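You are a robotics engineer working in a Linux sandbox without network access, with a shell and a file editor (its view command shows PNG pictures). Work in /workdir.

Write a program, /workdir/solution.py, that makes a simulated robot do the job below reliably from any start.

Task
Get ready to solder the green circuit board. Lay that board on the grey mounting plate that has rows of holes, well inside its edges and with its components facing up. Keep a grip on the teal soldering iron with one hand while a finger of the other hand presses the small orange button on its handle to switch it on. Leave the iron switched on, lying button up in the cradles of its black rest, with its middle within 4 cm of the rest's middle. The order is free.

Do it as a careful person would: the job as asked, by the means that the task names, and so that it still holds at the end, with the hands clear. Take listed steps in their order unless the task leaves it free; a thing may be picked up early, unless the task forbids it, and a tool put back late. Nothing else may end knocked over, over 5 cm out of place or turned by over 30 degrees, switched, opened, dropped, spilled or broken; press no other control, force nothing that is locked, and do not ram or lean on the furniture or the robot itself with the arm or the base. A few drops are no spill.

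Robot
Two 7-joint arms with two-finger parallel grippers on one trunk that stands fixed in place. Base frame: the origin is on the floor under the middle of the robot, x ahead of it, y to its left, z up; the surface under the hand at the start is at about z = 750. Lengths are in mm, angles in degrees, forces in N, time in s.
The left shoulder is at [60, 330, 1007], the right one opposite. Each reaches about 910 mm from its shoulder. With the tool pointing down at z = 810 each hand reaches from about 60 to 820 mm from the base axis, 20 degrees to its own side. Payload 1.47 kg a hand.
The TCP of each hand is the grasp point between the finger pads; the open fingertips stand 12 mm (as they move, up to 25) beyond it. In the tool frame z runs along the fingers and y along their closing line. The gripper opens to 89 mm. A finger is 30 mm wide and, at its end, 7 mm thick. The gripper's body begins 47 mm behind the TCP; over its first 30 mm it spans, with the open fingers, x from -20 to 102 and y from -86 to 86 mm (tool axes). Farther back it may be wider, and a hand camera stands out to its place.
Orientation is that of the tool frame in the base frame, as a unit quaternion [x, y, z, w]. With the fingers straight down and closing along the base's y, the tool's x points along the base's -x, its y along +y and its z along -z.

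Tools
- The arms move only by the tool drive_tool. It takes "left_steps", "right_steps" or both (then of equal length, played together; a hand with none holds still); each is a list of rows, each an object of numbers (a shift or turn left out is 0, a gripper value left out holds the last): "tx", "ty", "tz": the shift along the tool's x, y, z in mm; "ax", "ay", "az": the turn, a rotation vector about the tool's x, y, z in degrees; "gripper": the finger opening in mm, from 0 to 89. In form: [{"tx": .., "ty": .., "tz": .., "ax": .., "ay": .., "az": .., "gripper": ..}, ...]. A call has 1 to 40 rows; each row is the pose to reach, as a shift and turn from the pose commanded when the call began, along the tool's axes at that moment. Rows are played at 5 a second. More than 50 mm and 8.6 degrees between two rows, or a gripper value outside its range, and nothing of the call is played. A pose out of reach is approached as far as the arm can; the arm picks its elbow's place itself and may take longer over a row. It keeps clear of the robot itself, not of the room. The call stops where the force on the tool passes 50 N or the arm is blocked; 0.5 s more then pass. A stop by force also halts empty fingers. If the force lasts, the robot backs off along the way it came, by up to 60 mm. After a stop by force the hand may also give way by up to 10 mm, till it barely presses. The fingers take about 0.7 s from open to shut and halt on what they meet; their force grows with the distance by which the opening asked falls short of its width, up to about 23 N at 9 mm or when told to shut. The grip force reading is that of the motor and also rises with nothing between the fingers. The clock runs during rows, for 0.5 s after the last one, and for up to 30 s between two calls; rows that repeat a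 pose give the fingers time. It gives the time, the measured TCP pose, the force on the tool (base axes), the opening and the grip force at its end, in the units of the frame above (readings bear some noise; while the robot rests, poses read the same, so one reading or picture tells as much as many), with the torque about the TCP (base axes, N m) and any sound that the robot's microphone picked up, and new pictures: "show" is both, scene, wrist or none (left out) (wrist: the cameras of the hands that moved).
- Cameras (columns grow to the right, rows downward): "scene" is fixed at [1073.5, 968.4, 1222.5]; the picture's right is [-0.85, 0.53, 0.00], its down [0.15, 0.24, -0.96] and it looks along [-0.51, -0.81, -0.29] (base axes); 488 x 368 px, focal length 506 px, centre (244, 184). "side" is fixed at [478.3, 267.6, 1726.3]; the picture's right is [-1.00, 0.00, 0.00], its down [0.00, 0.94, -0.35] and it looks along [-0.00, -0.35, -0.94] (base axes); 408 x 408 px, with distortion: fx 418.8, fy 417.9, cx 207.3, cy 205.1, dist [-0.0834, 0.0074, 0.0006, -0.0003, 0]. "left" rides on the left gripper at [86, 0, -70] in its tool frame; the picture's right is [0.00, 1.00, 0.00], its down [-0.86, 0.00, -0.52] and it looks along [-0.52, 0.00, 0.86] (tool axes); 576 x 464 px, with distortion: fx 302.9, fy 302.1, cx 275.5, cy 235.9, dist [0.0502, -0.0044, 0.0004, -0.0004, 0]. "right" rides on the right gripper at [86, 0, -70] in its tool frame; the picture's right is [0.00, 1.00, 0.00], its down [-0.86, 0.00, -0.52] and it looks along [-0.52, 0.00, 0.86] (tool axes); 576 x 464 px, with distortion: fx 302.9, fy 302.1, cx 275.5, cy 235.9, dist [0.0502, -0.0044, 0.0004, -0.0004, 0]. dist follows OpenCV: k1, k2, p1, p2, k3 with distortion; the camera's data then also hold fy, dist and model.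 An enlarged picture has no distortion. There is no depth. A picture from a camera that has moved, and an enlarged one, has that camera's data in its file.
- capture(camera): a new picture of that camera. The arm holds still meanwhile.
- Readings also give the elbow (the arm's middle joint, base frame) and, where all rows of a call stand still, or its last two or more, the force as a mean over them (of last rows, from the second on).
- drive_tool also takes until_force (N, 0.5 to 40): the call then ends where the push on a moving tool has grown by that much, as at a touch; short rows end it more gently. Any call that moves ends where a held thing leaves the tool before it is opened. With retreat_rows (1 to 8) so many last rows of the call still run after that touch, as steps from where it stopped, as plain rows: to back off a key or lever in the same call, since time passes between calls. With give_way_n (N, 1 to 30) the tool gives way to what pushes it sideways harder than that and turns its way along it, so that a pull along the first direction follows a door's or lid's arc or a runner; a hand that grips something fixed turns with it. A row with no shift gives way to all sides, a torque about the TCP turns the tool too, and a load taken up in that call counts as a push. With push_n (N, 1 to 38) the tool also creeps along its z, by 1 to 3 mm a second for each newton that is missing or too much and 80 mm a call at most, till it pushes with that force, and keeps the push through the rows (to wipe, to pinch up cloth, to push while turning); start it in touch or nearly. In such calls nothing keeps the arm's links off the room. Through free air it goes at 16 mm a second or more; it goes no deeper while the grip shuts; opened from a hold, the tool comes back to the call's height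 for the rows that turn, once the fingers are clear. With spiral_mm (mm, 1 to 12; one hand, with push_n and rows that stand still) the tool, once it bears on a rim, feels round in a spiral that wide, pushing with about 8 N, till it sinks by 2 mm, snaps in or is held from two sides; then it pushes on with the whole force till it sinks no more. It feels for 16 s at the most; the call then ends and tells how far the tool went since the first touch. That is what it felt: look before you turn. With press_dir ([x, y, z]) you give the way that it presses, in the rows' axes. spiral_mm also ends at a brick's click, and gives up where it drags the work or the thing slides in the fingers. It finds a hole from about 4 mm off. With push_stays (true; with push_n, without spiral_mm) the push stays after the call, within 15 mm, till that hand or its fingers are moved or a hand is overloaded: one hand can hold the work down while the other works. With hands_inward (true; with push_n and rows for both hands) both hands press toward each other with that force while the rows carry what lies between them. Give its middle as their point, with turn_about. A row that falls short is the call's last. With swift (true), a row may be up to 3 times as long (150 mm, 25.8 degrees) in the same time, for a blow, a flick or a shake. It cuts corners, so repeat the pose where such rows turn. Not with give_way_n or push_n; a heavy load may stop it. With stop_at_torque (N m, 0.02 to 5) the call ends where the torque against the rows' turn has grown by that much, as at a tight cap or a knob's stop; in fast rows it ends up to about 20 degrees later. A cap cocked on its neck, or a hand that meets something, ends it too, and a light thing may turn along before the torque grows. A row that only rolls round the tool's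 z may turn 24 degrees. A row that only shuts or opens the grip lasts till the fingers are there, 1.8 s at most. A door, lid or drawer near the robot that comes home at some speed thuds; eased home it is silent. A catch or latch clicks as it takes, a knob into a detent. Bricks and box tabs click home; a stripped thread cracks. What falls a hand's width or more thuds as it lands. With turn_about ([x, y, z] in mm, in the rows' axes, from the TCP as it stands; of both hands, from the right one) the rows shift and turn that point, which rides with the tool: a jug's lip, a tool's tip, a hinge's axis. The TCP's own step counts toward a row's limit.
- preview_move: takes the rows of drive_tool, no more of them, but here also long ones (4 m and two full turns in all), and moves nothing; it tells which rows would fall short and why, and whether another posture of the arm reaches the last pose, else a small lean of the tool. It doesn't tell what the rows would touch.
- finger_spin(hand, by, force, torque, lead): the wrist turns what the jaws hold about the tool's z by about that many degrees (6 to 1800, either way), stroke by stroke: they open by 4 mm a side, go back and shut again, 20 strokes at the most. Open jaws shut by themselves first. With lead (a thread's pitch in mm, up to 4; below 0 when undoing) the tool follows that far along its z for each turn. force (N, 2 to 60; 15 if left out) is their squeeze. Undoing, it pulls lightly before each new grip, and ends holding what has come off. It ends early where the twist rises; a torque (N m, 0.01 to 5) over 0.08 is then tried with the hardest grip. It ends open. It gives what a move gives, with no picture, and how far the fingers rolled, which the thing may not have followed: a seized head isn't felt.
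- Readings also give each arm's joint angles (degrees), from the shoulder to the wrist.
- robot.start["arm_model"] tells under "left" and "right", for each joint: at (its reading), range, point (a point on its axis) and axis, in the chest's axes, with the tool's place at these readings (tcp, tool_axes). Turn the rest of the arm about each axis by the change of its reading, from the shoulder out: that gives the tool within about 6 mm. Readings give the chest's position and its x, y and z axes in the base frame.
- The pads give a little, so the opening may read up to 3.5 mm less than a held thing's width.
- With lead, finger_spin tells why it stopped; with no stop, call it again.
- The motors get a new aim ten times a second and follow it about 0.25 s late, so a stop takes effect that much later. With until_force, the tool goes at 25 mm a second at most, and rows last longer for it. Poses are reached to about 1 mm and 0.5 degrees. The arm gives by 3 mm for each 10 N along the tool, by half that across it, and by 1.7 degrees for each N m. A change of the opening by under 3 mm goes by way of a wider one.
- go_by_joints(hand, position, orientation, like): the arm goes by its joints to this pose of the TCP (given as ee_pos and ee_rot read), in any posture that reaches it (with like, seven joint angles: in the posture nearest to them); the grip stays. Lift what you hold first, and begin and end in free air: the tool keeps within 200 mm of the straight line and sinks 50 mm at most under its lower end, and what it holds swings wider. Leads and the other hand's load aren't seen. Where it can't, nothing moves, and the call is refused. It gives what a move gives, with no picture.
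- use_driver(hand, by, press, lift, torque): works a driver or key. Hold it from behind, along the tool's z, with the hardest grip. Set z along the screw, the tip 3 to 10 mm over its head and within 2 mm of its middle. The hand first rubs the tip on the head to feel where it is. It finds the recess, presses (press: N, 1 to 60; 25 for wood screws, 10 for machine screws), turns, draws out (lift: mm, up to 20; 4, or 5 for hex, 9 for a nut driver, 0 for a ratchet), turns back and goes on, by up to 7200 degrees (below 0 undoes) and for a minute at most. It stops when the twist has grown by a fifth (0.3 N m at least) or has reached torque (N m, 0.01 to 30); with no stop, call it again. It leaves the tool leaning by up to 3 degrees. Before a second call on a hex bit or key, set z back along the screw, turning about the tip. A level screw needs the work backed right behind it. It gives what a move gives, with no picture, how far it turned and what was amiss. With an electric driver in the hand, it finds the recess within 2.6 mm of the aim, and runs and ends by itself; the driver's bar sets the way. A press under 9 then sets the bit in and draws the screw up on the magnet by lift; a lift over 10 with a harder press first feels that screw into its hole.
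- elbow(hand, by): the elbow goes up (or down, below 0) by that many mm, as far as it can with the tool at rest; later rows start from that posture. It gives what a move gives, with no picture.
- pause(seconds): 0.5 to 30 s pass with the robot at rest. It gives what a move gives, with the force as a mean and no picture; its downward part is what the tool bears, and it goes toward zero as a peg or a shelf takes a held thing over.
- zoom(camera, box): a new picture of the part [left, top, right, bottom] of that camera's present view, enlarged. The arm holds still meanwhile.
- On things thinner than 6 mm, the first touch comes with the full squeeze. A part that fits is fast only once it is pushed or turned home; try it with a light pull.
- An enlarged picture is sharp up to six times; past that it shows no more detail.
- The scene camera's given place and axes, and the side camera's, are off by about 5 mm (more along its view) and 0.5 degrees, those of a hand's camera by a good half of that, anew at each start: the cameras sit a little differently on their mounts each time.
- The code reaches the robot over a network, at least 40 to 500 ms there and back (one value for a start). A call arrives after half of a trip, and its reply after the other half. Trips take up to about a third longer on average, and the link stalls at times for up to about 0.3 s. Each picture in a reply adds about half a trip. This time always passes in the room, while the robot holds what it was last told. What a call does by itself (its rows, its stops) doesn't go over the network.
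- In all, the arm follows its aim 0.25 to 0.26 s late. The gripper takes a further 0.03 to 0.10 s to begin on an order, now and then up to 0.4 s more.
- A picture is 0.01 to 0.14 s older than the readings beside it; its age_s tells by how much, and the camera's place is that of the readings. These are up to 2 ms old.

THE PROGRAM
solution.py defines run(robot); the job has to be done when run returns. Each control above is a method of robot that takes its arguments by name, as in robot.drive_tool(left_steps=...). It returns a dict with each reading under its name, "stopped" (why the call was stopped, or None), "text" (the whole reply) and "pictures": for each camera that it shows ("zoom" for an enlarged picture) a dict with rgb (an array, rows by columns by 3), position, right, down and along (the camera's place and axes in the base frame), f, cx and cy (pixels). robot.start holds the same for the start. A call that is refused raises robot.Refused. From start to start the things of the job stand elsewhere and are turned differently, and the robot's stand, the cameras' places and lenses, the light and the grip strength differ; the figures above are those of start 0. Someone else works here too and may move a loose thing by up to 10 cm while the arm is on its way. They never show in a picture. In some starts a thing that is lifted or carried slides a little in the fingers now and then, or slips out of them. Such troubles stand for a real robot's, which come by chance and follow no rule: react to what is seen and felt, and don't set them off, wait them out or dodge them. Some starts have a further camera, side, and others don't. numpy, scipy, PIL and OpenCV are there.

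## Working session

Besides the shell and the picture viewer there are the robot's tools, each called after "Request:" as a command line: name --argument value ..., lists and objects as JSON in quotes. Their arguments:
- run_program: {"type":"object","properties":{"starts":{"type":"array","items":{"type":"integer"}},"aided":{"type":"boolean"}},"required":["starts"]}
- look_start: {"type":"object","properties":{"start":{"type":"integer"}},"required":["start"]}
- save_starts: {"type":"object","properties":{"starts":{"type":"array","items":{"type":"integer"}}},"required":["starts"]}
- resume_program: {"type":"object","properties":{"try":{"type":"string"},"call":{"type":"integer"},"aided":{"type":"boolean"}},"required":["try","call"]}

Start 0 reads:
time: 0.0
left_ee_pos: [453.2, 94.0, 1014.3]
left_ee_rot: [0.0, 1.0, 0.0, 0.0]
left_wrist_force: [0.2, 0.4, 0.3]
left_wrist_torque: [-0.01, 0.01, 0.0]
left_grip_width: 88.7
left_gripper_force: 0.0
left_joint angles: [26.0, -3.6, 4.8, 113.2, 0.3, 70.4, -149.3]
left_elbow: [88.1, 309.8, 1305.3]
right_ee_pos: [495.4, -252.9, 1003.3]
right_ee_rot: [0.0, 1.0, 0.0, 0.0]
right_wrist_force: [0.3, 0.1, 0.6]
right_wrist_torque: [-0.01, 0.04, 0.02]
right_grip_width: 88.8
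right_gripper_force: 0.1
right_joint angles: [74.6, -13.6, -59.5, 117.8, -12.5, 69.7, -159.8]
right_elbow: [94.3, -385.0, 1298.5]
chest position: [-0.1, -0.1, 1007.0]
chest axes: [[1.0, -0.0002, 0.0], [0.0002, 1.0, 0.0], [0.0, 0.0, 1.0]]
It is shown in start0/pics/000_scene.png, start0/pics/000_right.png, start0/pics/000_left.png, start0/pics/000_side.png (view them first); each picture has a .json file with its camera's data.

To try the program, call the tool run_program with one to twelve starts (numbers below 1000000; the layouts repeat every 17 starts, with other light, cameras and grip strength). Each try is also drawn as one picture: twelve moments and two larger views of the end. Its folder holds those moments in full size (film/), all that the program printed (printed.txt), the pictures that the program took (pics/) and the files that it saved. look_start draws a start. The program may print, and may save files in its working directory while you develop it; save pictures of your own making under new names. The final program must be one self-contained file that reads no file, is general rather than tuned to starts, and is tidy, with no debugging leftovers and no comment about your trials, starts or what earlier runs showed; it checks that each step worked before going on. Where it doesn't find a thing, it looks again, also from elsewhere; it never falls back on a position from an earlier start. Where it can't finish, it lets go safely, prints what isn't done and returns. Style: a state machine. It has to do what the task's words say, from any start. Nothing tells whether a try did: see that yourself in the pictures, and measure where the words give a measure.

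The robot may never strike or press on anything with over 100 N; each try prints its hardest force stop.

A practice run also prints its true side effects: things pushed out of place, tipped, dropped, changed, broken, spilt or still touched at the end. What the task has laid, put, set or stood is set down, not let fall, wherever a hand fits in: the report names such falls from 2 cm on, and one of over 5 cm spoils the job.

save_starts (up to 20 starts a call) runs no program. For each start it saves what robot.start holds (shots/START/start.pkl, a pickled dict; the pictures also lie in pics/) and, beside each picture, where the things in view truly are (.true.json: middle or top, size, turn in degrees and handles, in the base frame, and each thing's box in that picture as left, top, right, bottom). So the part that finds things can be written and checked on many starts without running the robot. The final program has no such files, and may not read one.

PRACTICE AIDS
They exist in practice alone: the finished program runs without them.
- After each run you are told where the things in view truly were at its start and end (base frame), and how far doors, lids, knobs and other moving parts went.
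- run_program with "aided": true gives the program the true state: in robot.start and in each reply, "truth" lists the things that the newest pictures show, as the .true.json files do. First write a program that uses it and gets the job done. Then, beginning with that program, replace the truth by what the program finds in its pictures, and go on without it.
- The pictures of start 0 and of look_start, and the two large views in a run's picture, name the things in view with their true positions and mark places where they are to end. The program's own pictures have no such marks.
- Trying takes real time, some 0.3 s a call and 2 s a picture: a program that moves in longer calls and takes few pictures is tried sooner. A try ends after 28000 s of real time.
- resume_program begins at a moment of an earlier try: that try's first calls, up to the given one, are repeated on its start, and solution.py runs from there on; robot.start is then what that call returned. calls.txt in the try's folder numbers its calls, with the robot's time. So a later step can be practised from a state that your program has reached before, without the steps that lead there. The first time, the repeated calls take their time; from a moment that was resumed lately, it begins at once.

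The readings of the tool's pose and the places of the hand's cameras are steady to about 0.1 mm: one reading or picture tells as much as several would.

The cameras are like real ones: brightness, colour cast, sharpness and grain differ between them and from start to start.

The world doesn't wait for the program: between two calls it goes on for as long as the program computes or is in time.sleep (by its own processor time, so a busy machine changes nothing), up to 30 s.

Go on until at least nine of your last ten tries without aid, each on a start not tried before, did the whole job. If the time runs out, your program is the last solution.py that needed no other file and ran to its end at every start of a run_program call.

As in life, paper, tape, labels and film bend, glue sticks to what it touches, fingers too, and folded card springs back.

```bash
cd /workdir; ls -laR . | head -50; for f in start0/pics/*.json; do echo $f; cat $f; echo; done; nproc; free -g; python3 -c "import cv2, numpy, scipy; print(cv2.__version__, numpy.__version__, scipy.__version__)"
```

```text
.:
total 16
drwxr-xr-x  4 agent agent 4096 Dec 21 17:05 .
drwxr-xr-x 22 root  root  4096 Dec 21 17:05 ..
drwxr-xr-x  2 agent agent 4096 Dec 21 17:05 pics
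drwxr-xr-x  3 agent agent 4096 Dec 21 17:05 start0

./pics:
total 8
drwxr-xr-x 2 agent agent 4096 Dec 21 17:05 .
drwxr-xr-x 4 agent agent 4096 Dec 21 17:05 ..

./start0:
total 12
drwxr-xr-x 3 agent agent 4096 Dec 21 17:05 .
drwxr-xr-x 4 agent agent 4096 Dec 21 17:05 ..
drwxr-xr-x 2 agent agent 4096 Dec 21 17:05 pics

./start0/pics:
total 1140
drwxr-xr-x 2 agent agent   4096 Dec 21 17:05 .
drwxr-xr-x 3 agent agent   4096 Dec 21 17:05 ..
-rw-r--r-- 1 agent agent    273 Jan  1  1970 000_left.json
-rw-r--r-- 1 agent agent 311055 Jan  1  1970 000_left.png
-rw-r--r-- 1 agent agent    273 Jan  1  1970 000_right.json
-rw-r--r-- 1 agent agent 324720 Jan  1  1970 000_right.png
-rw-r--r-- 1 agent agent    197 Jan  1  1970 000_scene.json
-rw-r--r-- 1 agent agent 268399 Jan  1  1970 000_scene.png
-rw-r--r-- 1 agent agent    271 Jan  1  1970 000_side.json
-rw-r--r-- 1 agent agent 230620 Jan  1  1970 000_side.png
start0/pics/000_left.json
{"position": [367.0, 94.5, 1083.3], "right": [0.0012, 1.0, -0.0008], "down": [0.8567, -0.0006, 0.5158], "along": [0.5158, -0.0014, -0.8567], "f": 302.9, "cx": 275.5, "cy": 235.9, "fy": 302.1, "dist": [0.0502, -0.0044, 0.0004, -0.0004, 0], "model": "radial", "age_s": 0.076}
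start0/pics/000_right.json
{"position": [409.8, -253.0, 1072.9], "right": [0.0013, 1.0, -0.0005], "down": [0.8567, -0.0008, 0.5159], "along": [0.5159, -0.001, -0.8567], "f": 302.9, "cx": 275.5, "cy": 235.9, "fy": 302.1, "dist": [0.0502, -0.0044, 0.0004, -0.0004, 0], "model": "radial", "age_s": 0.08}
start0/pics/000_scene.json
{"position": [1073.5, 968.4, 1222.5], "right": [-0.8454, 0.5341, 0.0], "down": [0.1539, 0.2436, -0.9576], "along": [-0.5115, -0.8095, -0.2882], "f": 505.5, "cx": 244.0, "cy": 184.0, "age_s": 0.099}
start0/pics/000_side.json
{"position": [478.3, 267.6, 1726.3], "right": [-1.0, 0.0032, 0.0], "down": [0.003, 0.9374, -0.3482], "along": [-0.0011, -0.3482, -0.9374], "f": 418.8, "cx": 207.3, "cy": 205.1, "fy": 417.9, "dist": [-0.0834, 0.0074, 0.0006, -0.0003, 0], "model": "radial", "age_s": 0.097}
2
               total        used        free      shared  buff/cache   available
Mem:               3           0           3           0           0           3
Swap:              0           0           0
4.12.0 2.3.5 1.16.1
```

View /workdir/start0/pics/000_scene.png

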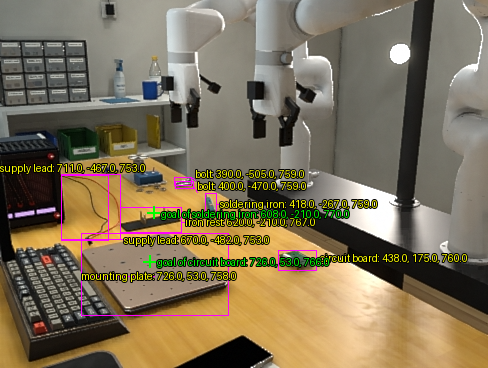

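View /workdir/start0/pics/000_right.png

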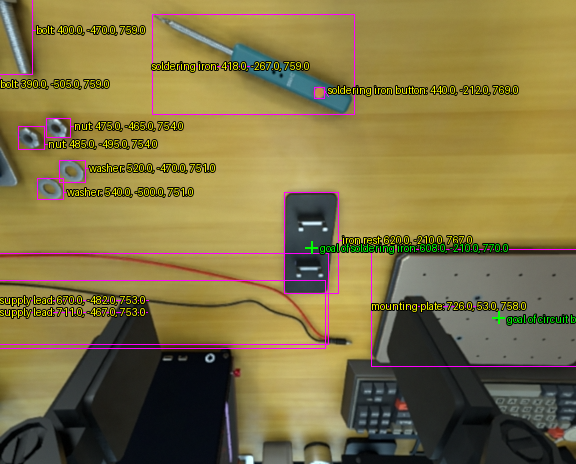

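View /workdir/start0/pics/000_left.png

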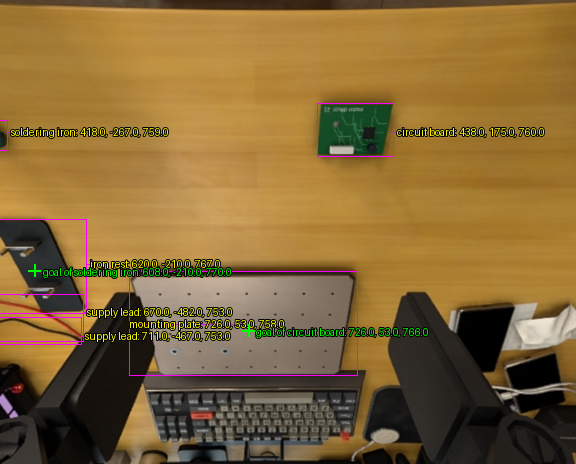

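View /workdir/start0/pics/000_side.png

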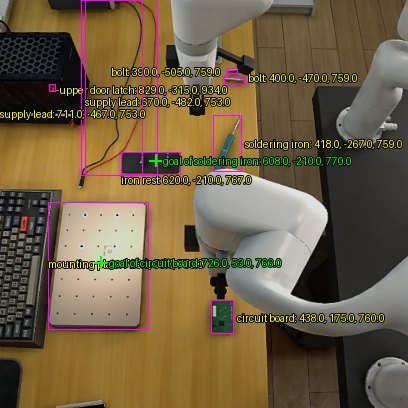

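Request:
save_starts --starts '[0,1,2,3,4,5,6,7,8,9,10,11,12,13,14,15,16]'

```text
shots/0: start.pkl, pics/000_scene.true.json, pics/000_right.true.json, pics/000_left.true.json, pics/000_side.true.json
shots/1: start.pkl, pics/000_scene.true.json, pics/000_right.true.json, pics/000_left.true.json, pics/000_side.true.json
shots/2: start.pkl, pics/000_scene.true.json, pics/000_right.true.json, pics/000_left.true.json, pics/000_side.true.json
shots/3: start.pkl, pics/000_scene.true.json, pics/000_right.true.json, pics/000_left.true.json, pics/000_side.true.json
shots/4: start.pkl, pics/000_scene.true.json, pics/000_right.true.json, pics/000_left.true.json, pics/000_side.true.json
shots/5: start.pkl, pics/000_scene.true.json, pics/000_right.true.json, pics/000_left.true.json, pics/000_side.true.json
shots/6: start.pkl, pics/000_scene.true.json, pics/000_right.true.json, pics/000_left.true.json, pics/000_side.true.json
shots/7: start.pkl, pics/000_scene.true.json, pics/000_right.true.json, pics/000_left.true.json, pics/000_side.true.json
shots/8: start.pkl, pics/000_scene.true.json, pics/000_right.true.json, pics/000_left.true.json, pics/000_side.true.json
shots/9: start.pkl, pics/000_scene.true.json, pics/000_right.true.json, pics/000_left.true.json, pics/000_side.true.json
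shots/10: start.pkl, pics/000_scene.true.json, pics/000_right.true.json, pics/000_left.true.json, pics/000_side.true.json
shots/11: start.pkl, pics/000_scene.true.json, pics/000_right.true.json, pics/000_left.true.json, pics/000_side.true.json
shots/12: start.pkl, pics/000_scene.true.json, pics/000_right.true.json, pics/000_left.true.json, pics/000_side.true.json
shots/13: start.pkl, pics/000_scene.true.json, pics/000_right.true.json, pics/000_left.true.json, pics/000_side.true.json
shots/14: start.pkl, pics/000_scene.true.json, pics/000_right.true.json, pics/000_left.true.json, pics/000_side.true.json
shots/15: start.pkl, pics/000_scene.true.json, pics/000_right.true.json, pics/000_left.true.json, pics/000_side.true.json
shots/16: start.pkl, pics/000_scene.true.json, pics/000_right.true.json, pics/000_left.true.json, pics/000_side.true.json
```

```bash
cd /workdir; ls shots/0/pics; cat shots/0/pics/000_right.true.json; echo; cat shots/0/pics/000_left.true.json; python3 -c "
import pickle, numpy as np
d=pickle.load(open('shots/0/start.pkl','rb'))
def show(d,i=0):
    for k,v in d.items():
        if isinstance(v,dict): print(' '*i,k); show(v,i+2)
        elif isinstance(v,np.ndarray) and v.size>20: print(' '*i,k,v.shape,v.dtype)
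        else: print(' '*i,k,repr(v))
show(d)
"
```

```text
000_left.json
000_left.png
000_left.true.json
000_right.json
000_right.png
000_right.true.json
000_scene.json
000_scene.png
000_scene.true.json
000_side.json
000_side.png
000_side.true.json
{"time_s": 0.0, "things": [{"name": "circuit board", "centre": [438.0, 175.0, 760.0], "size": [70.0, 50.0, 20.0], "yaw": -90.0, "tilt": 0, "foot_top_z": [750.0, 770.0]}, {"name": "mounting plate", "top": [726.0, 53.0, 766.0], "size": [264.0, 175.0], "yaw": -90.0}, {"name": "soldering iron", "centre": [418.0, -267.0, 759.0], "size": [18.0, 184.0, 18.0], "yaw": 158.0, "tilt": 0, "foot_top_z": [750.0, 768.0], "box": [152, 14, 354, 114]}, {"name": "soldering iron button", "centre": [440.0, -212.0, 769.0], "handles": [[440.0, -212.0, 770.0]], "moves": "slides", "axis": [0.0, 0.0, -1.0], "now": -0.0, "shut_open": [0.0, 2.0], "box": [314, 87, 324, 98]}, {"name": "iron rest", "top": [608.0, -210.0, 770.0], "size": [24.0, 120.0], "yaw": -90.0}, {"name": "iron rest", "centre": [620.0, -210.0, 767.0], "size": [60.0, 150.0, 34.0], "yaw": -90.0, "tilt": 0, "foot_top_z": [750.0, 784.0], "box": [284, 192, 338, 293]}, {"name": "nut", "centre": [475.0, -465.0, 754.0], "size": [19.0, 16.0, 8.0], "yaw": -90.0, "tilt": 0, "foot_top_z": [750.0, 758.0], "box": [46, 118, 70, 137]}, {"name": "washer", "centre": [520.0, -470.0, 751.0], "size": [24.0, 24.0, 3.0], "yaw": -90.0, "tilt": 0, "foot_top_z": [750.0, 753.0], "box": [59, 160, 85, 182]}, {"name": "bolt", "centre": [400.0, -470.0, 759.0], "size": [58.0, 20.0, 17.0], "yaw": -10.0, "tilt": 0, "foot_top_z": [750.0, 767.0], "box": [-15, -11, 32, 74]}, {"name": "upper door latch", "centre": [829.0, -315.0, 934.0], "handles": [[831.0, -310.0, 934.0]], "moves": "turns", "axis": [-0.03, -1.0, 0.0], "pivot":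 [830.0, -321.0, 934.0], "now": 0.0, "shut_open": [0.0, 90.0]}, {"name": "nut", "centre": [485.0, -495.0, 754.0], "size": [19.0, 16.0, 8.0], "yaw": -70.0, "tilt": 0, "foot_top_z": [750.0, 758.0], "box": [18, 126, 44, 149]}, {"name": "washer", "centre": [540.0, -500.0, 751.0], "size": [24.0, 24.0, 3.0], "yaw": -90.0, "tilt": 0, "foot_top_z": [750.0, 753.0], "box": [37, 178, 63, 199]}, {"name": "bolt", "centre": [390.0, -505.0, 759.0], "size": [58.0, 20.0, 17.0], "yaw": 7.0, "tilt": 0, "foot_top_z": [750.0, 767.0], "box": [-34, 11, -6, 60]}, {"name": "mounting plate", "centre": [726.0, 53.0, 758.0], "size": [303.0, 207.0, 16.0], "yaw": -90.0, "tilt": 0, "foot_top_z": [750.0, 766.0], "box": [371, 249, 581, 366]}, {"name": "supply lead", "centre": [670.0, -482.0, 753.0], "corners": [[788.0, -171.0, 755.0], [704.0, -236.0, 752.0], [659.0, -741.0, 752.0], [746.0, -772.0, 770.0]], "top_z": 770.0, "box": [-30, 253, 328, 344]}, {"name": "supply lead", "centre": [711.0, -467.0, 753.0], "corners": [[793.0, -171.0, 755.0], [793.0, -171.0, 755.0], [699.0, -737.0, 757.0], [746.0, -750.0, 770.0]], "top_z": 770.0, "box": [-30, 280, 325, 348]}]}
{"time_s": 0.0, "things": [{"name": "circuit board", "centre": [438.0, 175.0, 760.0], "size": [70.0, 50.0, 20.0], "yaw": -90.0, "tilt": 0, "foot_top_z": [750.0, 770.0], "box": [317, 103, 393, 156]}, {"name": "mounting plate", "top": [726.0, 53.0, 766.0], "size": [264.0, 175.0], "yaw": -90.0}, {"name": "soldering iron", "centre": [418.0, -267.0, 759.0], "size": [18.0, 184.0, 18.0], "yaw": 158.0, "tilt": 0, "foot_top_z": [750.0, 768.0], "box": [-30, 120, 7, 150]}, {"name": "soldering iron button", "centre": [440.0, -212.0, 769.0], "handles": [[440.0, -212.0, 770.0]], "moves": "slides", "axis": [0.0, 0.0, -1.0], "now": -0.0, "shut_open": [0.0, 2.0]},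 {"name": "iron rest", "top": [608.0, -210.0, 770.0], "size": [24.0, 120.0], "yaw": -90.0}, {"name": "iron rest", "centre": [620.0, -210.0, 767.0], "size": [60.0, 150.0, 34.0], "yaw": -90.0, "tilt": 0, "foot_top_z": [750.0, 784.0], "box": [-7, 219, 86, 313]}, {"name": "nut", "centre": [475.0, -465.0, 754.0], "size": [19.0, 16.0, 8.0], "yaw": -90.0, "tilt": 0, "foot_top_z": [750.0, 758.0]}, {"name": "washer", "centre": [520.0, -470.0, 751.0], "size": [24.0, 24.0, 3.0], "yaw": -90.0, "tilt": 0, "foot_top_z": [750.0, 753.0]}, {"name": "bolt", "centre": [400.0, -470.0, 759.0], "size": [58.0, 20.0, 17.0], "yaw": -10.0, "tilt": 0, "foot_top_z": [750.0, 767.0]}, {"name": "upper door latch", "centre": [829.0, -315.0, 934.0], "handles": [[831.0, -310.0, 934.0]], "moves": "turns", "axis": [-0.03, -1.0, 0.0], "pivot": [830.0, -321.0, 934.0], "now": 0.0, "shut_open": [0.0, 90.0]}, {"name": "nut", "centre": [485.0, -495.0, 754.0], "size": [19.0, 16.0, 8.0], "yaw": -70.0, "tilt": 0, "foot_top_z": [750.0, 758.0]}, {"name": "washer", "centre": [540.0, -500.0, 751.0], "size": [24.0, 24.0, 3.0], "yaw": -90.0, "tilt": 0, "foot_top_z": [750.0, 753.0]}, {"name": "bolt", "centre": [390.0, -505.0, 759.0], "size": [58.0, 20.0, 17.0], "yaw": 7.0, "tilt": 0, "foot_top_z": [750.0, 767.0]}, {"name": "mounting plate", "centre": [726.0, 53.0, 758.0], "size": [303.0, 207.0, 16.0], "yaw": -90.0, "tilt": 0, "foot_top_z": [750.0, 766.0], "box": [129, 271, 357, 375]}, {"name": "supply lead", "centre": [670.0, -482.0, 753.0], "corners": [[788.0, -171.0, 755.0], [704.0, -236.0, 752.0], [659.0, -741.0, 752.0], [746.0, -772.0, 770.0]], "top_z": 770.0, "box": [-30, 294, 83, 341]}, {"name": "supply lead", "centre": [711.0, -467.0, 753.0], "corners": [[793.0, -171.0, 755.0], [793.0, -171.0, 755.0], [699.0, -737.0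, 757.0], [746.0, -750.0, 770.0]], "top_z": 770.0, "box": [-30, 317, 81, 344]}]} stopped None
 text 'time: 0.0\nleft_ee_pos: [453.2, 94.0, 1014.3]\nleft_ee_rot: [0.0, 1.0, 0.0, 0.0]\nleft_wrist_force: [0.2, 0.4, 0.3]\nleft_wrist_torque: [-0.01, 0.01, 0.0]\nleft_grip_width: 88.7\nleft_gripper_force: 0.0\nleft_joint angles: [26.0, -3.6, 4.8, 113.2, 0.3, 70.4, -149.3]\nleft_elbow: [88.1, 309.8, 1305.3]\nright_ee_pos: [495.4, -252.9, 1003.3]\nright_ee_rot: [0.0, 1.0, 0.0, 0.0]\nright_wrist_force: [0.3, 0.1, 0.6]\nright_wrist_torque: [-0.01, 0.04, 0.02]\nright_grip_width: 88.8\nright_gripper_force: 0.1\nright_joint angles: [74.6, -13.6, -59.5, 117.8, -12.5, 69.7, -159.8]\nright_elbow: [94.3, -385.0, 1298.5]\nchest position: [-0.1, -0.1, 1007.0]\nchest axes: [[1.0, -0.0002, 0.0], [0.0002, 1.0, 0.0], [0.0, 0.0, 1.0]]'
 time 0.0
 left_ee_pos [453.2, 94.0, 1014.3]
 left_ee_rot [0.0, 1.0, 0.0, 0.0]
 left_wrist_force [0.2, 0.4, 0.3]
 left_wrist_torque [-0.01, 0.01, 0.0]
 left_grip_width 88.7
 left_gripper_force 0.0
 left_joint angles [26.0, -3.6, 4.8, 113.2, 0.3, 70.4, -149.3]
 left_elbow [88.1, 309.8, 1305.3]
 right_ee_pos [495.4, -252.9, 1003.3]
 right_ee_rot [0.0, 1.0, 0.0, 0.0]
 right_wrist_force [0.3, 0.1, 0.6]
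 right_wrist_torque [-0.01, 0.04, 0.02]
 right_grip_width 88.8
 right_gripper_force 0.1
 right_joint angles [74.6, -13.6, -59.5, 117.8, -12.5, 69.7, -159.8]
 right_elbow [94.3, -385.0, 1298.5]
 chest position [-0.1, -0.1, 1007.0]
 chest axes [[1.0, -0.0002, 0.0], [0.0002, 1.0, 0.0], [0.0, 0.0, 1.0]]
 pictures
   scene
     position array([1073.5,  968.4, 1222.5])
     right array([-0.8454,  0.5341,  0.    ])
     down array([ 0.1539,  0.2436, -0.9576])
     along array([-0.5115, -0.8095, -0.2882])
     f 505.5
     cx 244.0
     cy 184.0
     age_s 0.099
     rgb (368, 488, 3) uint8
   right
     position array([ 409.8, -253. , 1072.9])
     right array([ 1.3e-03,  1.0e+00, -5.0e-04])
     down array([ 8.567e-01, -8.000e-04,  5.159e-01])
     along array([ 0.5159, -0.001 , -0.8567])
     f 302.9
     cx 275.5
     cy 235.9
     fy 302.1
     dist array([ 0.0502, -0.0044,  0.0004, -0.0004,  0.    ])
     model 'radial'
     age_s 0.08
     rgb (464, 576, 3) uint8
   left
     position array([ 367. ,   94.5, 1083.3])
     right array([ 1.2e-03,  1.0e+00, -8.0e-04])
     down array([ 8.567e-01, -6.000e-04,  5.158e-01])
     along array([ 0.5158, -0.0014, -0.8567])
     f 302.9
     cx 275.5
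     cy 235.9
     fy 302.1
     dist array([ 0.0502, -0.0044,  0.0004, -0.0004,  0.    ])
     model 'radial'
     age_s 0.076
     rgb (464, 576, 3) uint8
   side
     position array([ 478.3,  267.6, 1726.3])
     right array([-1.    ,  0.0032,  0.    ])
     down array([ 0.003 ,  0.9374, -0.3482])
     along array([-0.0011, -0.3482, -0.9374])
     f 418.8
     cx 207.3
     cy 205.1
     fy 417.9
     dist array([-0.0834,  0.0074,  0.0006, -0.0003,  0.    ])
     model 'radial'
     age_s 0.097
     rgb (408, 408, 3) uint8
 arm_model
   left
     at [26.04, -3.64, 4.79, 113.21, 0.32, 70.42, -149.3]
     range [[-175.0, 175.0], [-116.0, 118.0], [-175.0, 175.0], [-3.0, 181.0], [-175.0, 175.0], [-95.0, 178.0], [-175.0, 175.0]]
     point [[60.0, 330.0, 0.0], [60.0, 330.0, 0.0], [43.3, 338.2, 292.4], [88.3, 311.3, 295.7], [387.8, 132.9, 254.0], [387.8, 132.9, 254.0], [453.1, 94.0, 157.0]]
     axis [[0.0, 0.0, -1.0], [0.439, 0.8985, 0.0], [0.0571, -0.0279, -0.998], [0.5124, 0.8588, 0.0053], [-0.81, 0.4812, 0.3351], [0.5108, 0.8597, 0.0], [0.0, -0.0001, 1.0]]
     slides [False, False, False, False, False, False, False]
     tcp [453.1, 94.1, 7.2]
     tool_axes [[-1.0, 0.0002, 0.0], [0.0002, 1.0, 0.0001], [0.0, 0.0001, -1.0]]
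   right
     at [74.62, -13.62, -59.53, 117.76, -12.49, 69.69, -159.78]
     range [[-175.0, 175.0], [-116.0, 118.0], [-175.0, 175.0], [-3.0, 181.0], [-175.0, 175.0], [-95.0, 178.0], [-175.0, 175.0]]
     point [[60.0, -330.0, 0.0], [60.0, -330.0, 0.0], [41.7, -396.5, 284.8], [92.2, -383.6, 291.0], [424.1, -279.3, 243.2], [424.1, -279.3, 243.2], [495.4, -253.1, 146.2]]
     axis [[0.0, 0.0, 1.0], [-0.9642, 0.2652, 0.0], [-0.0625, -0.2271, 0.9719], [-0.2667, 0.9422, 0.203], [0.8802, 0.3239, -0.347], [-0.3454, 0.9385, 0.0001], [0.0001, 0.0001, -1.0]]
     slides [False, False, False, False, False, False, False]
     tcp [495.4, -253.0, -3.6]
     tool_axes [[-1.0, 0.0003, -0.0001], [0.0003, 1.0, 0.0001], [0.0001, 0.0001, -1.0]]
```

```bash
cd /workdir; mkdir -p dev; cat > dev/list.py <<'E'
import json,pickle,glob,sys
import numpy as np
for s in map(int,sys.argv[1:]):
    d=pickle.load(open(f'shots/{s}/start.pkl','rb'))
    T={}
    for f in glob.glob(f'shots/{s}/pics/*.true.json'):
        for t in json.load(open(f))['things']:
            T[(t['name'],tuple(t.get('centre',t.get('top'))))]=t
    print('==',s,list(d['pictures']),d['left_ee_pos'],d['left_ee_rot'],d['right_ee_pos'],d['right_ee_rot'],d['chest position'],d['chest axes'][0], d['pictures']['left']['f'],d['pictures']['left']['rgb'].shape)
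    oth=[]
    for (n,c),t in sorted(T.items()):
        if n in('circuit board','mounting plate','soldering iron','soldering iron button','iron rest'):
            print('  ',n,'top' if 'top' in t else 'c',c,t.get('size'),t.get('yaw'),t.get('tilt'),t.get('foot_top_z'))
        else: oth.append(f"{n}{tuple(int(x) for x in c)}")
    print('   ',' '.join(oth))
E
python3 dev/list.py $(seq 0 16)
```

```text
== 0 ['scene', 'right', 'left', 'side'] [453.2, 94.0, 1014.3] [0.0, 1.0, 0.0, 0.0] [495.4, -252.9, 1003.3] [0.0, 1.0, 0.0, 0.0] [-0.1, -0.1, 1007.0] [1.0, -0.0002, 0.0] 302.9 (464, 576, 3)
   circuit board c (438.0, 175.0, 760.0) [70.0, 50.0, 20.0] -90.0 0 [750.0, 770.0]
   iron rest top (608.0, -210.0, 770.0) [24.0, 120.0] -90.0 None None
   iron rest c (620.0, -210.0, 767.0) [60.0, 150.0, 34.0] -90.0 0 [750.0, 784.0]
   mounting plate c (726.0, 53.0, 758.0) [303.0, 207.0, 16.0] -90.0 0 [750.0, 766.0]
   mounting plate top (726.0, 53.0, 766.0) [264.0, 175.0] -90.0 None None
   soldering iron c (418.0, -267.0, 759.0) [18.0, 184.0, 18.0] 158.0 0 [750.0, 768.0]
   soldering iron button c (440.0, -212.0, 769.0) None None None None
    bolt(390, -505, 759) bolt(400, -470, 759) nut(475, -465, 754) nut(485, -495, 754) supply lead(670, -482, 753) supply lead(711, -467, 753) upper door latch(829, -315, 934) washer(520, -470, 751) washer(540, -500, 751)
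== 1 ['scene', 'right', 'left', 'side'] [492.1, 322.5, 1044.5] [0.0, 1.0, 0.0, 0.0] [449.3, -110.9, 973.6] [0.0, 1.0, 0.0, 0.0] [-0.1, -0.0, 1007.0] [1.0, 0.0, 0.0] 302.9 (464, 576, 3)
   circuit board c (509.0, 345.0, 760.0) [70.0, 50.0, 20.0] -120.0 0 [750.0, 770.0]
   iron rest top (558.0, -110.0, 770.0) [24.0, 120.0] -90.0 None None
   iron rest c (570.0, -110.0, 767.0) [60.0, 150.0, 34.0] -90.0 0 [750.0, 784.0]
   mounting plate c (676.0, 153.0, 758.0) [303.0, 207.0, 16.0] -90.0 0 [750.0, 766.0]
   mounting plate top (676.0, 153.0, 766.0) [264.0, 175.0] -90.0 None None
   soldering iron c (428.0, 107.0, 759.0) [18.0, 184.0, 18.0] 153.0 0 [750.0, 768.0]
   soldering iron button c (454.0, 160.0, 769.0) None None None None
    barrel plug(743, -53, 755) bolt(340, -405, 759) bolt(350, -370, 759) nut(425, -365, 754) nut(435, -395, 754) supply lead(620, -381, 753) upper door latch(779, -215, 934) washer(470, -370, 751) washer(490, -400, 751)
== 2 ['scene', 'right', 'left', 'side'] [407.0, 219.9, 1069.8] [0.0, 1.0, 0.0, 0.0] [452.0, -99.2, 991.5] [0.0, 1.0, 0.0, 0.0] [-0.1, 0.1, 1007.0] [1.0, 0.0, 0.0] 302.9 (464, 576, 3)
   circuit board c (381.0, 352.0, 760.0) [70.0, 50.0, 20.0] -52.0 0 [750.0, 770.0]
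   iron rest top (608.0, -160.0, 770.0) [24.0, 120.0] -90.0 None None
   iron rest c (620.0, -160.0, 767.0) [60.0, 150.0, 34.0] -90.0 0 [750.0, 784.0]
   mounting plate c (726.0, 103.0, 758.0) [303.0, 207.0, 16.0] -90.0 0 [750.0, 766.0]
   mounting plate top (726.0, 103.0, 766.0) [264.0, 175.0] -90.0 None None
   soldering iron c (396.0, 7.0, 759.0) [18.0, 184.0, 18.0] -165.0 0 [750.0, 768.0]
   soldering iron button c (381.0, 64.0, 769.0) None None None None
    barrel plug(793, -103, 755) bolt(390, -455, 759) bolt(400, -420, 759) nut(475, -415, 754) nut(485, -445, 754) upper door latch(829, -265, 934) washer(520, -420, 751) washer(540, -450, 751)
== 3 ['scene', 'right', 'left', 'side'] [464.7, 293.9, 993.8] [0.0, 1.0, 0.0, 0.0] [378.6, -100.2, 1069.7] [0.0, 1.0, 0.0, 0.0] [-0.1, -0.0, 1007.0] [1.0, -0.0002, 0.0] 302.9 (464, 576, 3)
   circuit board c (472.0, 195.0, 760.0) [70.0, 50.0, 20.0] -26.0 0 [750.0, 770.0]
   iron rest top (608.0, -110.0, 770.0) [24.0, 120.0] -90.0 None None
   iron rest c (620.0, -110.0, 767.0) [60.0, 150.0, 34.0] -90.0 0 [750.0, 784.0]
   mounting plate c (726.0, 153.0, 758.0) [303.0, 207.0, 16.0] -90.0 0 [750.0, 766.0]
   mounting plate top (726.0, 153.0, 766.0) [264.0, 175.0] -90.0 None None
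   soldering iron c (424.0, 24.0, 759.0) [18.0, 184.0, 18.0] -20.0 0 [750.0, 768.0]
   soldering iron button c (403.0, -32.0, 769.0) None None None None
    bolt(390, -405, 759) bolt(400, -370, 759) nut(475, -365, 754) nut(485, -395, 754) phone(759, 509, 754) tissue(739, 520, 750) washer(520, -370, 751)
== 4 ['scene', 'right', 'left', 'side'] [421.0, 192.1, 1060.5] [0.0, 1.0, 0.0, 0.0] [430.3, -170.4, 1065.6] [0.001, 1.0, 0.0, 0.001] [0.2, 0.0, 1007.1] [1.0, -0.0002, 0.0] 302.9 (464, 576, 3)
   circuit board c (423.0, 299.0, 760.0) [70.0, 50.0, 20.0] 108.0 0 [750.0, 770.0]
   iron rest top (658.0, -160.0, 770.0) [24.0, 120.0] -90.0 None None
   iron rest c (670.0, -160.0, 767.0) [60.0, 150.0, 34.0] -90.0 0 [750.0, 784.0]
   mounting plate top (776.0, 103.0, 766.0) [264.0, 175.0] -90.0 None None
   soldering iron c (553.0, 7.0, 759.0) [18.0, 184.0, 18.0] -61.0 0 [750.0, 768.0]
   soldering iron button c (501.0, -21.0, 769.0) None None None None
    bolt(440, -455, 759) bolt(450, -420, 759) nut(525, -415, 754) nut(535, -445, 754) run switch(517, -511, 794) washer(570, -420, 751) washer(590, -450, 751)
== 5 ['scene', 'right', 'left', 'side'] [408.2, 344.3, 1049.2] [0.0, 1.0, 0.0, 0.001] [450.7, -106.3, 1031.7] [0.0, 1.0, 0.0, 0.0] [-0.0, 0.0, 1007.0] [1.0, 0.0, 0.0] 302.9 (464, 576, 3)
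   circuit board c (504.0, 350.0, 760.0) [70.0, 50.0, 20.0] -173.0 0 [750.0, 770.0]
   iron rest top (608.0, -110.0, 770.0) [24.0, 120.0] -90.0 None None
   iron rest c (620.0, -110.0, 767.0) [60.0, 150.0, 34.0] -90.0 0 [750.0, 784.0]
   mounting plate top (726.0, 153.0, 766.0) [264.0, 175.0] -90.0 None None
   soldering iron c (534.0, 170.0, 759.0) [18.0, 184.0, 18.0] 9.0 0 [750.0, 768.0]
   soldering iron button c (543.0, 111.0, 769.0) None None None None
    barrel plug(793, -53, 755) bolt(390, -405, 759) bolt(400, -370, 759) nut(475, -365, 754) nut(485, -395, 754) supply lead(670, -381, 753) washer(520, -370, 751) washer(540, -400, 751)
== 6 ['scene', 'right', 'left', 'side'] [408.2, 218.4, 1069.7] [0.0, 1.0, 0.0, 0.0] [463.5, -171.8, 1004.9] [0.001, 1.0, 0.0, 0.0] [-0.1, 0.0, 1007.0] [1.0, -0.0002, 0.0] 302.9 (464, 576, 3)
   circuit board c (495.0, 310.0, 760.0) [70.0, 50.0, 20.0] -62.0 0 [750.0, 770.0]
   iron rest top (608.0, -110.0, 770.0) [24.0, 120.0] -90.0 None None
   iron rest c (620.0, -110.0, 767.0) [60.0, 150.0, 34.0] -90.0 0 [750.0, 784.0]
   mounting plate top (726.0, 153.0, 766.0) [264.0, 175.0] -90.0 None None
   soldering iron c (501.0, -14.0, 759.0) [18.0, 184.0, 18.0] 116.0 0 [750.0, 768.0]
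   soldering iron button c (554.0, 12.0, 769.0) None None None None
    bolt(390, -405, 759) bolt(400, -370, 759) motor test jig(485, -510, 780) nut(475, -365, 754) nut(485, -395, 754) supply lead(670, -382, 753) supply lead(711, -367, 753) test disc(485, -550, 822) washer(520, -370, 751) washer(540, -400, 751)
== 7 ['scene', 'right', 'left', 'side'] [426.4, 180.0, 1029.8] [0.0, 1.0, 0.0, 0.0] [430.7, -169.4, 1065.8] [0.001, 1.0, 0.0, 0.001] [-0.2, -0.2, 1007.0] [1.0, -0.0002, 0.0] 302.9 (464, 576, 3)
   circuit board c (429.0, 254.0, 760.0) [70.0, 50.0, 20.0] -136.0 0 [750.0, 770.0]
   iron rest top (658.0, -210.0, 770.0) [24.0, 120.0] -90.0 None None
   iron rest c (670.0, -210.0, 767.0) [60.0, 150.0, 34.0] -90.0 0 [750.0, 784.0]
   mounting plate top (776.0, 53.0, 766.0) [264.0, 175.0] -90.0 None None
   soldering iron c (453.0, 24.0, 759.0) [18.0, 184.0, 18.0] 10.0 0 [750.0, 768.0]
   soldering iron button c (463.0, -35.0, 769.0) None None None None
    bolt(450, -470, 759) nut(525, -465, 754)
== 8 ['scene', 'right', 'left', 'side'] [456.0, 279.0, 1026.9] [0.0, 1.0, 0.0, 0.0] [446.7, -121.1, 1049.6] [0.0, 1.0, 0.0, 0.0] [-0.0, -0.1, 1006.9] [1.0, 0.0, 0.0] 302.9 (464, 576, 3)
   circuit board c (469.0, 340.0, 760.0) [70.0, 50.0, 20.0] 144.0 0 [750.0, 770.0]
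   iron rest top (558.0, -160.0, 770.0) [24.0, 120.0] -90.0 None None
   iron rest c (570.0, -160.0, 767.0) [60.0, 150.0, 34.0] -90.0 0 [750.0, 784.0]
   mounting plate c (676.0, 103.0, 758.0) [303.0, 207.0, 16.0] -90.0 0 [750.0, 766.0]
   mounting plate top (676.0, 103.0, 766.0) [264.0, 175.0] -90.0 None None
   soldering iron c (384.0, 102.0, 759.0) [18.0, 184.0, 18.0] -77.0 0 [750.0, 768.0]
   soldering iron button c (327.0, 89.0, 769.0) None None None None
    barrel plug(743, -103, 755) bolt(350, -420, 759) crumpled tissue(678, 547, 764) nut(425, -415, 754) nut(435, -445, 754) phone(709, 459, 754) tissue(689, 470, 750) upper door latch(779, -265, 934) washer(470, -420, 751)
== 9 ['scene', 'right', 'left', 'side'] [439.0, 146.5, 1028.7] [0.0, 1.0, 0.0, 0.0] [481.1, -294.8, 972.0] [0.0, 1.0, 0.0, 0.0] [-0.1, 0.0, 1007.0] [1.0, -0.0002, 0.0] 302.9 (464, 576, 3)
   circuit board c (487.0, -18.0, 760.0) [70.0, 50.0, 20.0] 159.0 0 [750.0, 770.0]
   iron rest top (608.0, -160.0, 770.0) [24.0, 120.0] -90.0 None None
   iron rest c (620.0, -160.0, 767.0) [60.0, 150.0, 34.0] -90.0 0 [750.0, 784.0]
   mounting plate top (726.0, 103.0, 766.0) [264.0, 175.0] -90.0 None None
   soldering iron c (398.0, -180.0, 759.0) [18.0, 184.0, 18.0] -146.0 0 [750.0, 768.0]
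   soldering iron button c (365.0, -130.0, 769.0) None None None None
    bolt(390, -455, 759) bolt(400, -420, 759) motor test jig(485, -560, 780) nut(475, -415, 754) nut(485, -445, 754) run switch(467, -511, 794) supply lead(670, -432, 753) supply lead(711, -417, 753) washer(520, -420, 751) washer(540, -450, 751)
== 10 ['scene', 'right', 'left', 'side'] [392.2, 246.1, 1069.7] [0.0, 1.0, 0.0, 0.0] [443.0, -133.8, 1020.5] [0.0, 1.0, 0.0, 0.0] [0.2, -0.1, 1006.9] [1.0, -0.0002, 0.0] 302.9 (464, 576, 3)
   circuit board c (462.0, 331.0, 760.0) [70.0, 50.0, 20.0] 172.0 0 [750.0, 770.0]
   iron rest top (608.0, -160.0, 770.0) [24.0, 120.0] -90.0 None None
   iron rest c (620.0, -160.0, 767.0) [60.0, 150.0, 34.0] -90.0 0 [750.0, 784.0]
   mounting plate top (726.0, 103.0, 766.0) [264.0, 175.0] -90.0 None None
   soldering iron c (406.0, 49.0, 759.0) [18.0, 184.0, 18.0] -108.0 0 [750.0, 768.0]
   soldering iron button c (349.0, 66.0, 769.0) None None None None
    barrel plug(793, -103, 755) bolt(390, -455, 759) bolt(400, -420, 759) nut(475, -415, 754) nut(485, -445, 754) washer(520, -420, 751) washer(540, -450, 751)
== 11 ['scene', 'right', 'left', 'side'] [489.1, 319.4, 1009.2] [0.0, 1.0, 0.0, 0.001] [453.2, -94.0, 1034.9] [0.0, 1.0, 0.0, 0.0] [0.1, 0.0, 1006.9] [1.0, 0.0, 0.0] 302.9 (464, 576, 3)
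   circuit board c (601.0, 76.0, 760.0) [70.0, 50.0, 20.0] -132.0 0 [750.0, 770.0]
   iron rest top (658.0, -110.0, 770.0) [24.0, 120.0] -90.0 None None
   iron rest c (670.0, -110.0, 767.0) [60.0, 150.0, 34.0] -90.0 0 [750.0, 784.0]
   mounting plate c (776.0, 153.0, 758.0) [303.0, 207.0, 16.0] -90.0 0 [750.0, 766.0]
   mounting plate top (776.0, 153.0, 766.0) [264.0, 175.0] -90.0 None None
   soldering iron c (491.0, 213.0, 759.0) [18.0, 184.0, 18.0] 17.0 0 [750.0, 768.0]
   soldering iron button c (508.0, 156.0, 769.0) None None None None
    bolt(440, -405, 759) bolt(450, -370, 759) nut(525, -365, 754) nut(535, -395, 754) tissue(789, 520, 750) washer(570, -370, 751) washer(590, -400, 751)
== 12 ['scene', 'right', 'left', 'side'] [382.5, 260.4, 1070.0] [0.0, 1.0, 0.0, 0.0] [569.3, -206.6, 961.0] [0.0, 1.0, 0.0, 0.0] [0.0, -0.0, 1007.0] [1.0, -0.0002, 0.0] 302.9 (464, 576, 3)
   circuit board c (572.0, 456.0, 760.0) [70.0, 50.0, 20.0] 132.0 0 [750.0, 770.0]
   iron rest top (658.0, -110.0, 770.0) [24.0, 120.0] -90.0 None None
   iron rest c (670.0, -110.0, 767.0) [60.0, 150.0, 34.0] -90.0 0 [750.0, 784.0]
   mounting plate top (776.0, 153.0, 766.0) [264.0, 175.0] -90.0 None None
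   soldering iron c (469.0, -96.0, 759.0) [18.0, 184.0, 18.0] -136.0 0 [750.0, 768.0]
   soldering iron button c (428.0, -53.0, 769.0) None None None None
    bolt(440, -405, 759) bolt(450, -370, 759) computer power button(856, -251, 772) nut(525, -365, 754) nut(535, -395, 754) supply lead(720, -382, 753) supply lead(761, -367, 753) upper door latch(879, -215, 934) washer(570, -370, 751) washer(590, -400, 751)
== 13 ['scene', 'right', 'left', 'side'] [375.3, 111.7, 1066.4] [0.0, 1.0, 0.0, 0.0] [418.5, -198.0, 1050.3] [0.001, 1.0, 0.0, 0.001] [0.0, -0.2, 1007.1] [1.0, -0.0002, 0.0] 302.9 (464, 576, 3)
   circuit board c (404.0, 76.0, 760.0) [70.0, 50.0, 20.0] -174.0 0 [750.0, 770.0]
   iron rest top (608.0, -210.0, 770.0) [24.0, 120.0] -90.0 None None
   iron rest c (620.0, -210.0, 767.0) [60.0, 150.0, 34.0] -90.0 0 [750.0, 784.0]
   mounting plate top (726.0, 53.0, 766.0) [264.0, 175.0] -90.0 None None
   soldering iron c (518.0, -33.0, 759.0) [18.0, 184.0, 18.0] 158.0 0 [750.0, 768.0]
   soldering iron button c (540.0, 22.0, 769.0) None None None None
    bolt(390, -505, 759) bolt(400, -470, 759) nut(475, -465, 754) nut(485, -495, 754) upper door latch(829, -315, 934) washer(520, -470, 751) washer(540, -500, 751)
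== 14 ['scene', 'right', 'left', 'side'] [461.5, 268.6, 963.8] [0.0, 1.0, 0.0, 0.0] [436.3, -154.4, 1023.1] [0.0, 1.0, 0.0, 0.0] [0.0, -0.1, 1006.9] [1.0, -0.0002, 0.0] 302.9 (464, 576, 3)
   circuit board c (430.0, 263.0, 760.0) [70.0, 50.0, 20.0] 35.0 0 [750.0, 770.0]
   iron rest top (558.0, -160.0, 770.0) [24.0, 120.0] -90.0 None None
   iron rest c (570.0, -160.0, 767.0) [60.0, 150.0, 34.0] -90.0 0 [750.0, 784.0]
   mounting plate c (676.0, 103.0, 758.0) [303.0, 207.0, 16.0] -90.0 0 [750.0, 766.0]
   mounting plate top (676.0, 103.0, 766.0) [264.0, 175.0] -90.0 None None
   soldering iron c (358.0, -6.0, 759.0) [18.0, 184.0, 18.0] -26.0 0 [750.0, 768.0]
   soldering iron button c (332.0, -60.0, 769.0) None None None None
    bolt(350, -420, 759) ctrl key(821, 270, 780) function key(821, 247, 780) nut(425, -415, 754) nut(435, -445, 754) phone(709, 459, 754) tissue(689, 470, 750) upper door latch(779, -265, 934) washer(470, -420, 751)
== 15 ['scene', 'right', 'left', 'side'] [486.5, 416.9, 1016.0] [0.0, 1.0, 0.0, 0.0] [450.5, -105.9, 1017.3] [0.0, 1.0, 0.0, 0.0] [0.1, 0.1, 1007.0] [1.0, 0.0, 0.0] 302.9 (464, 576, 3)
   circuit board c (410.0, 388.0, 760.0) [70.0, 50.0, 20.0] -179.0 0 [750.0, 770.0]
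   iron rest top (608.0, -110.0, 770.0) [24.0, 120.0] -90.0 None None
   iron rest c (620.0, -110.0, 767.0) [60.0, 150.0, 34.0] -90.0 0 [750.0, 784.0]
   mounting plate top (726.0, 153.0, 766.0) [264.0, 175.0] -90.0 None None
   soldering iron c (415.0, 113.0, 759.0) [18.0, 184.0, 18.0] 33.0 0 [750.0, 768.0]
   soldering iron button c (448.0, 63.0, 769.0) None None None None
    bolt(390, -405, 759) bolt(400, -370, 759) crumpled tissue(728, 597, 764) nut(475, -365, 754) nut(485, -395, 754) phone(759, 509, 754) tissue(739, 520, 750) upper door latch(829, -215, 934) washer(520, -370, 751) washer(540, -400, 751)
== 16 ['scene', 'right', 'left', 'side'] [427.2, 177.7, 1002.8] [0.0, 1.0, 0.0, 0.0] [561.2, -291.5, 992.3] [0.001, 1.0, 0.0, 0.001] [0.1, 0.0, 1006.9] [1.0, -0.0002, 0.0] 302.9 (464, 576, 3)
   circuit board c (501.0, 337.0, 760.0) [70.0, 50.0, 20.0] 133.0 0 [750.0, 770.0]
   iron rest top (658.0, -160.0, 770.0) [24.0, 120.0] -90.0 None None
   iron rest c (670.0, -160.0, 767.0) [60.0, 150.0, 34.0] -90.0 0 [750.0, 784.0]
   mounting plate top (776.0, 103.0, 766.0) [264.0, 175.0] -90.0 None None
   soldering iron c (486.0, -135.0, 759.0) [18.0, 184.0, 18.0] -60.0 0 [750.0, 768.0]
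    bolt(440, -455, 759) bolt(450, -420, 759) motor test jig(535, -560, 780) nut(525, -415, 754) nut(535, -445, 754) run switch(517, -511, 794) supply lead(720, -432, 753) supply lead(761, -417, 753) test disc(535, -600, 822) washer(570, -420, 751) washer(590, -450, 751)
```

```bash
cd /workdir; cat > dev/sheet.py <<'E'
import pickle,sys,cv2,numpy as np
ss=list(map(int,sys.argv[2:]))
rows=[]
for s in ss:
    d=pickle.load(open(f'shots/{s}/start.pkl','rb'))
    ims=[]
    for c in ('right','left','scene'):
        im=d['pictures'][c]['rgb']; im=cv2.resize(im,(int(im.shape[1]*464/im.shape[0]),464)); im=cv2.resize(im,(576,464)).copy()
        cv2.putText(im,f'{s} {c}',(5,20),0,0.7,(255,0,0),2); ims.append(im)
    rows.append(np.hstack(ims))
cv2.imwrite(sys.argv[1],np.vstack(rows)[:,:,::-1])
E
python3 dev/sheet.py dev/s0.png 0 1 2; python3 dev/sheet.py dev/s1.png 3 4 5; python3 dev/sheet.py dev/s2.png 6 7 8; python3 dev/sheet.py dev/s3.png 9 10 11; python3 dev/sheet.py dev/s4.png 12 13 14; python3 dev/sheet.py dev/s5.png 15 16
```

```text
(no output)
```

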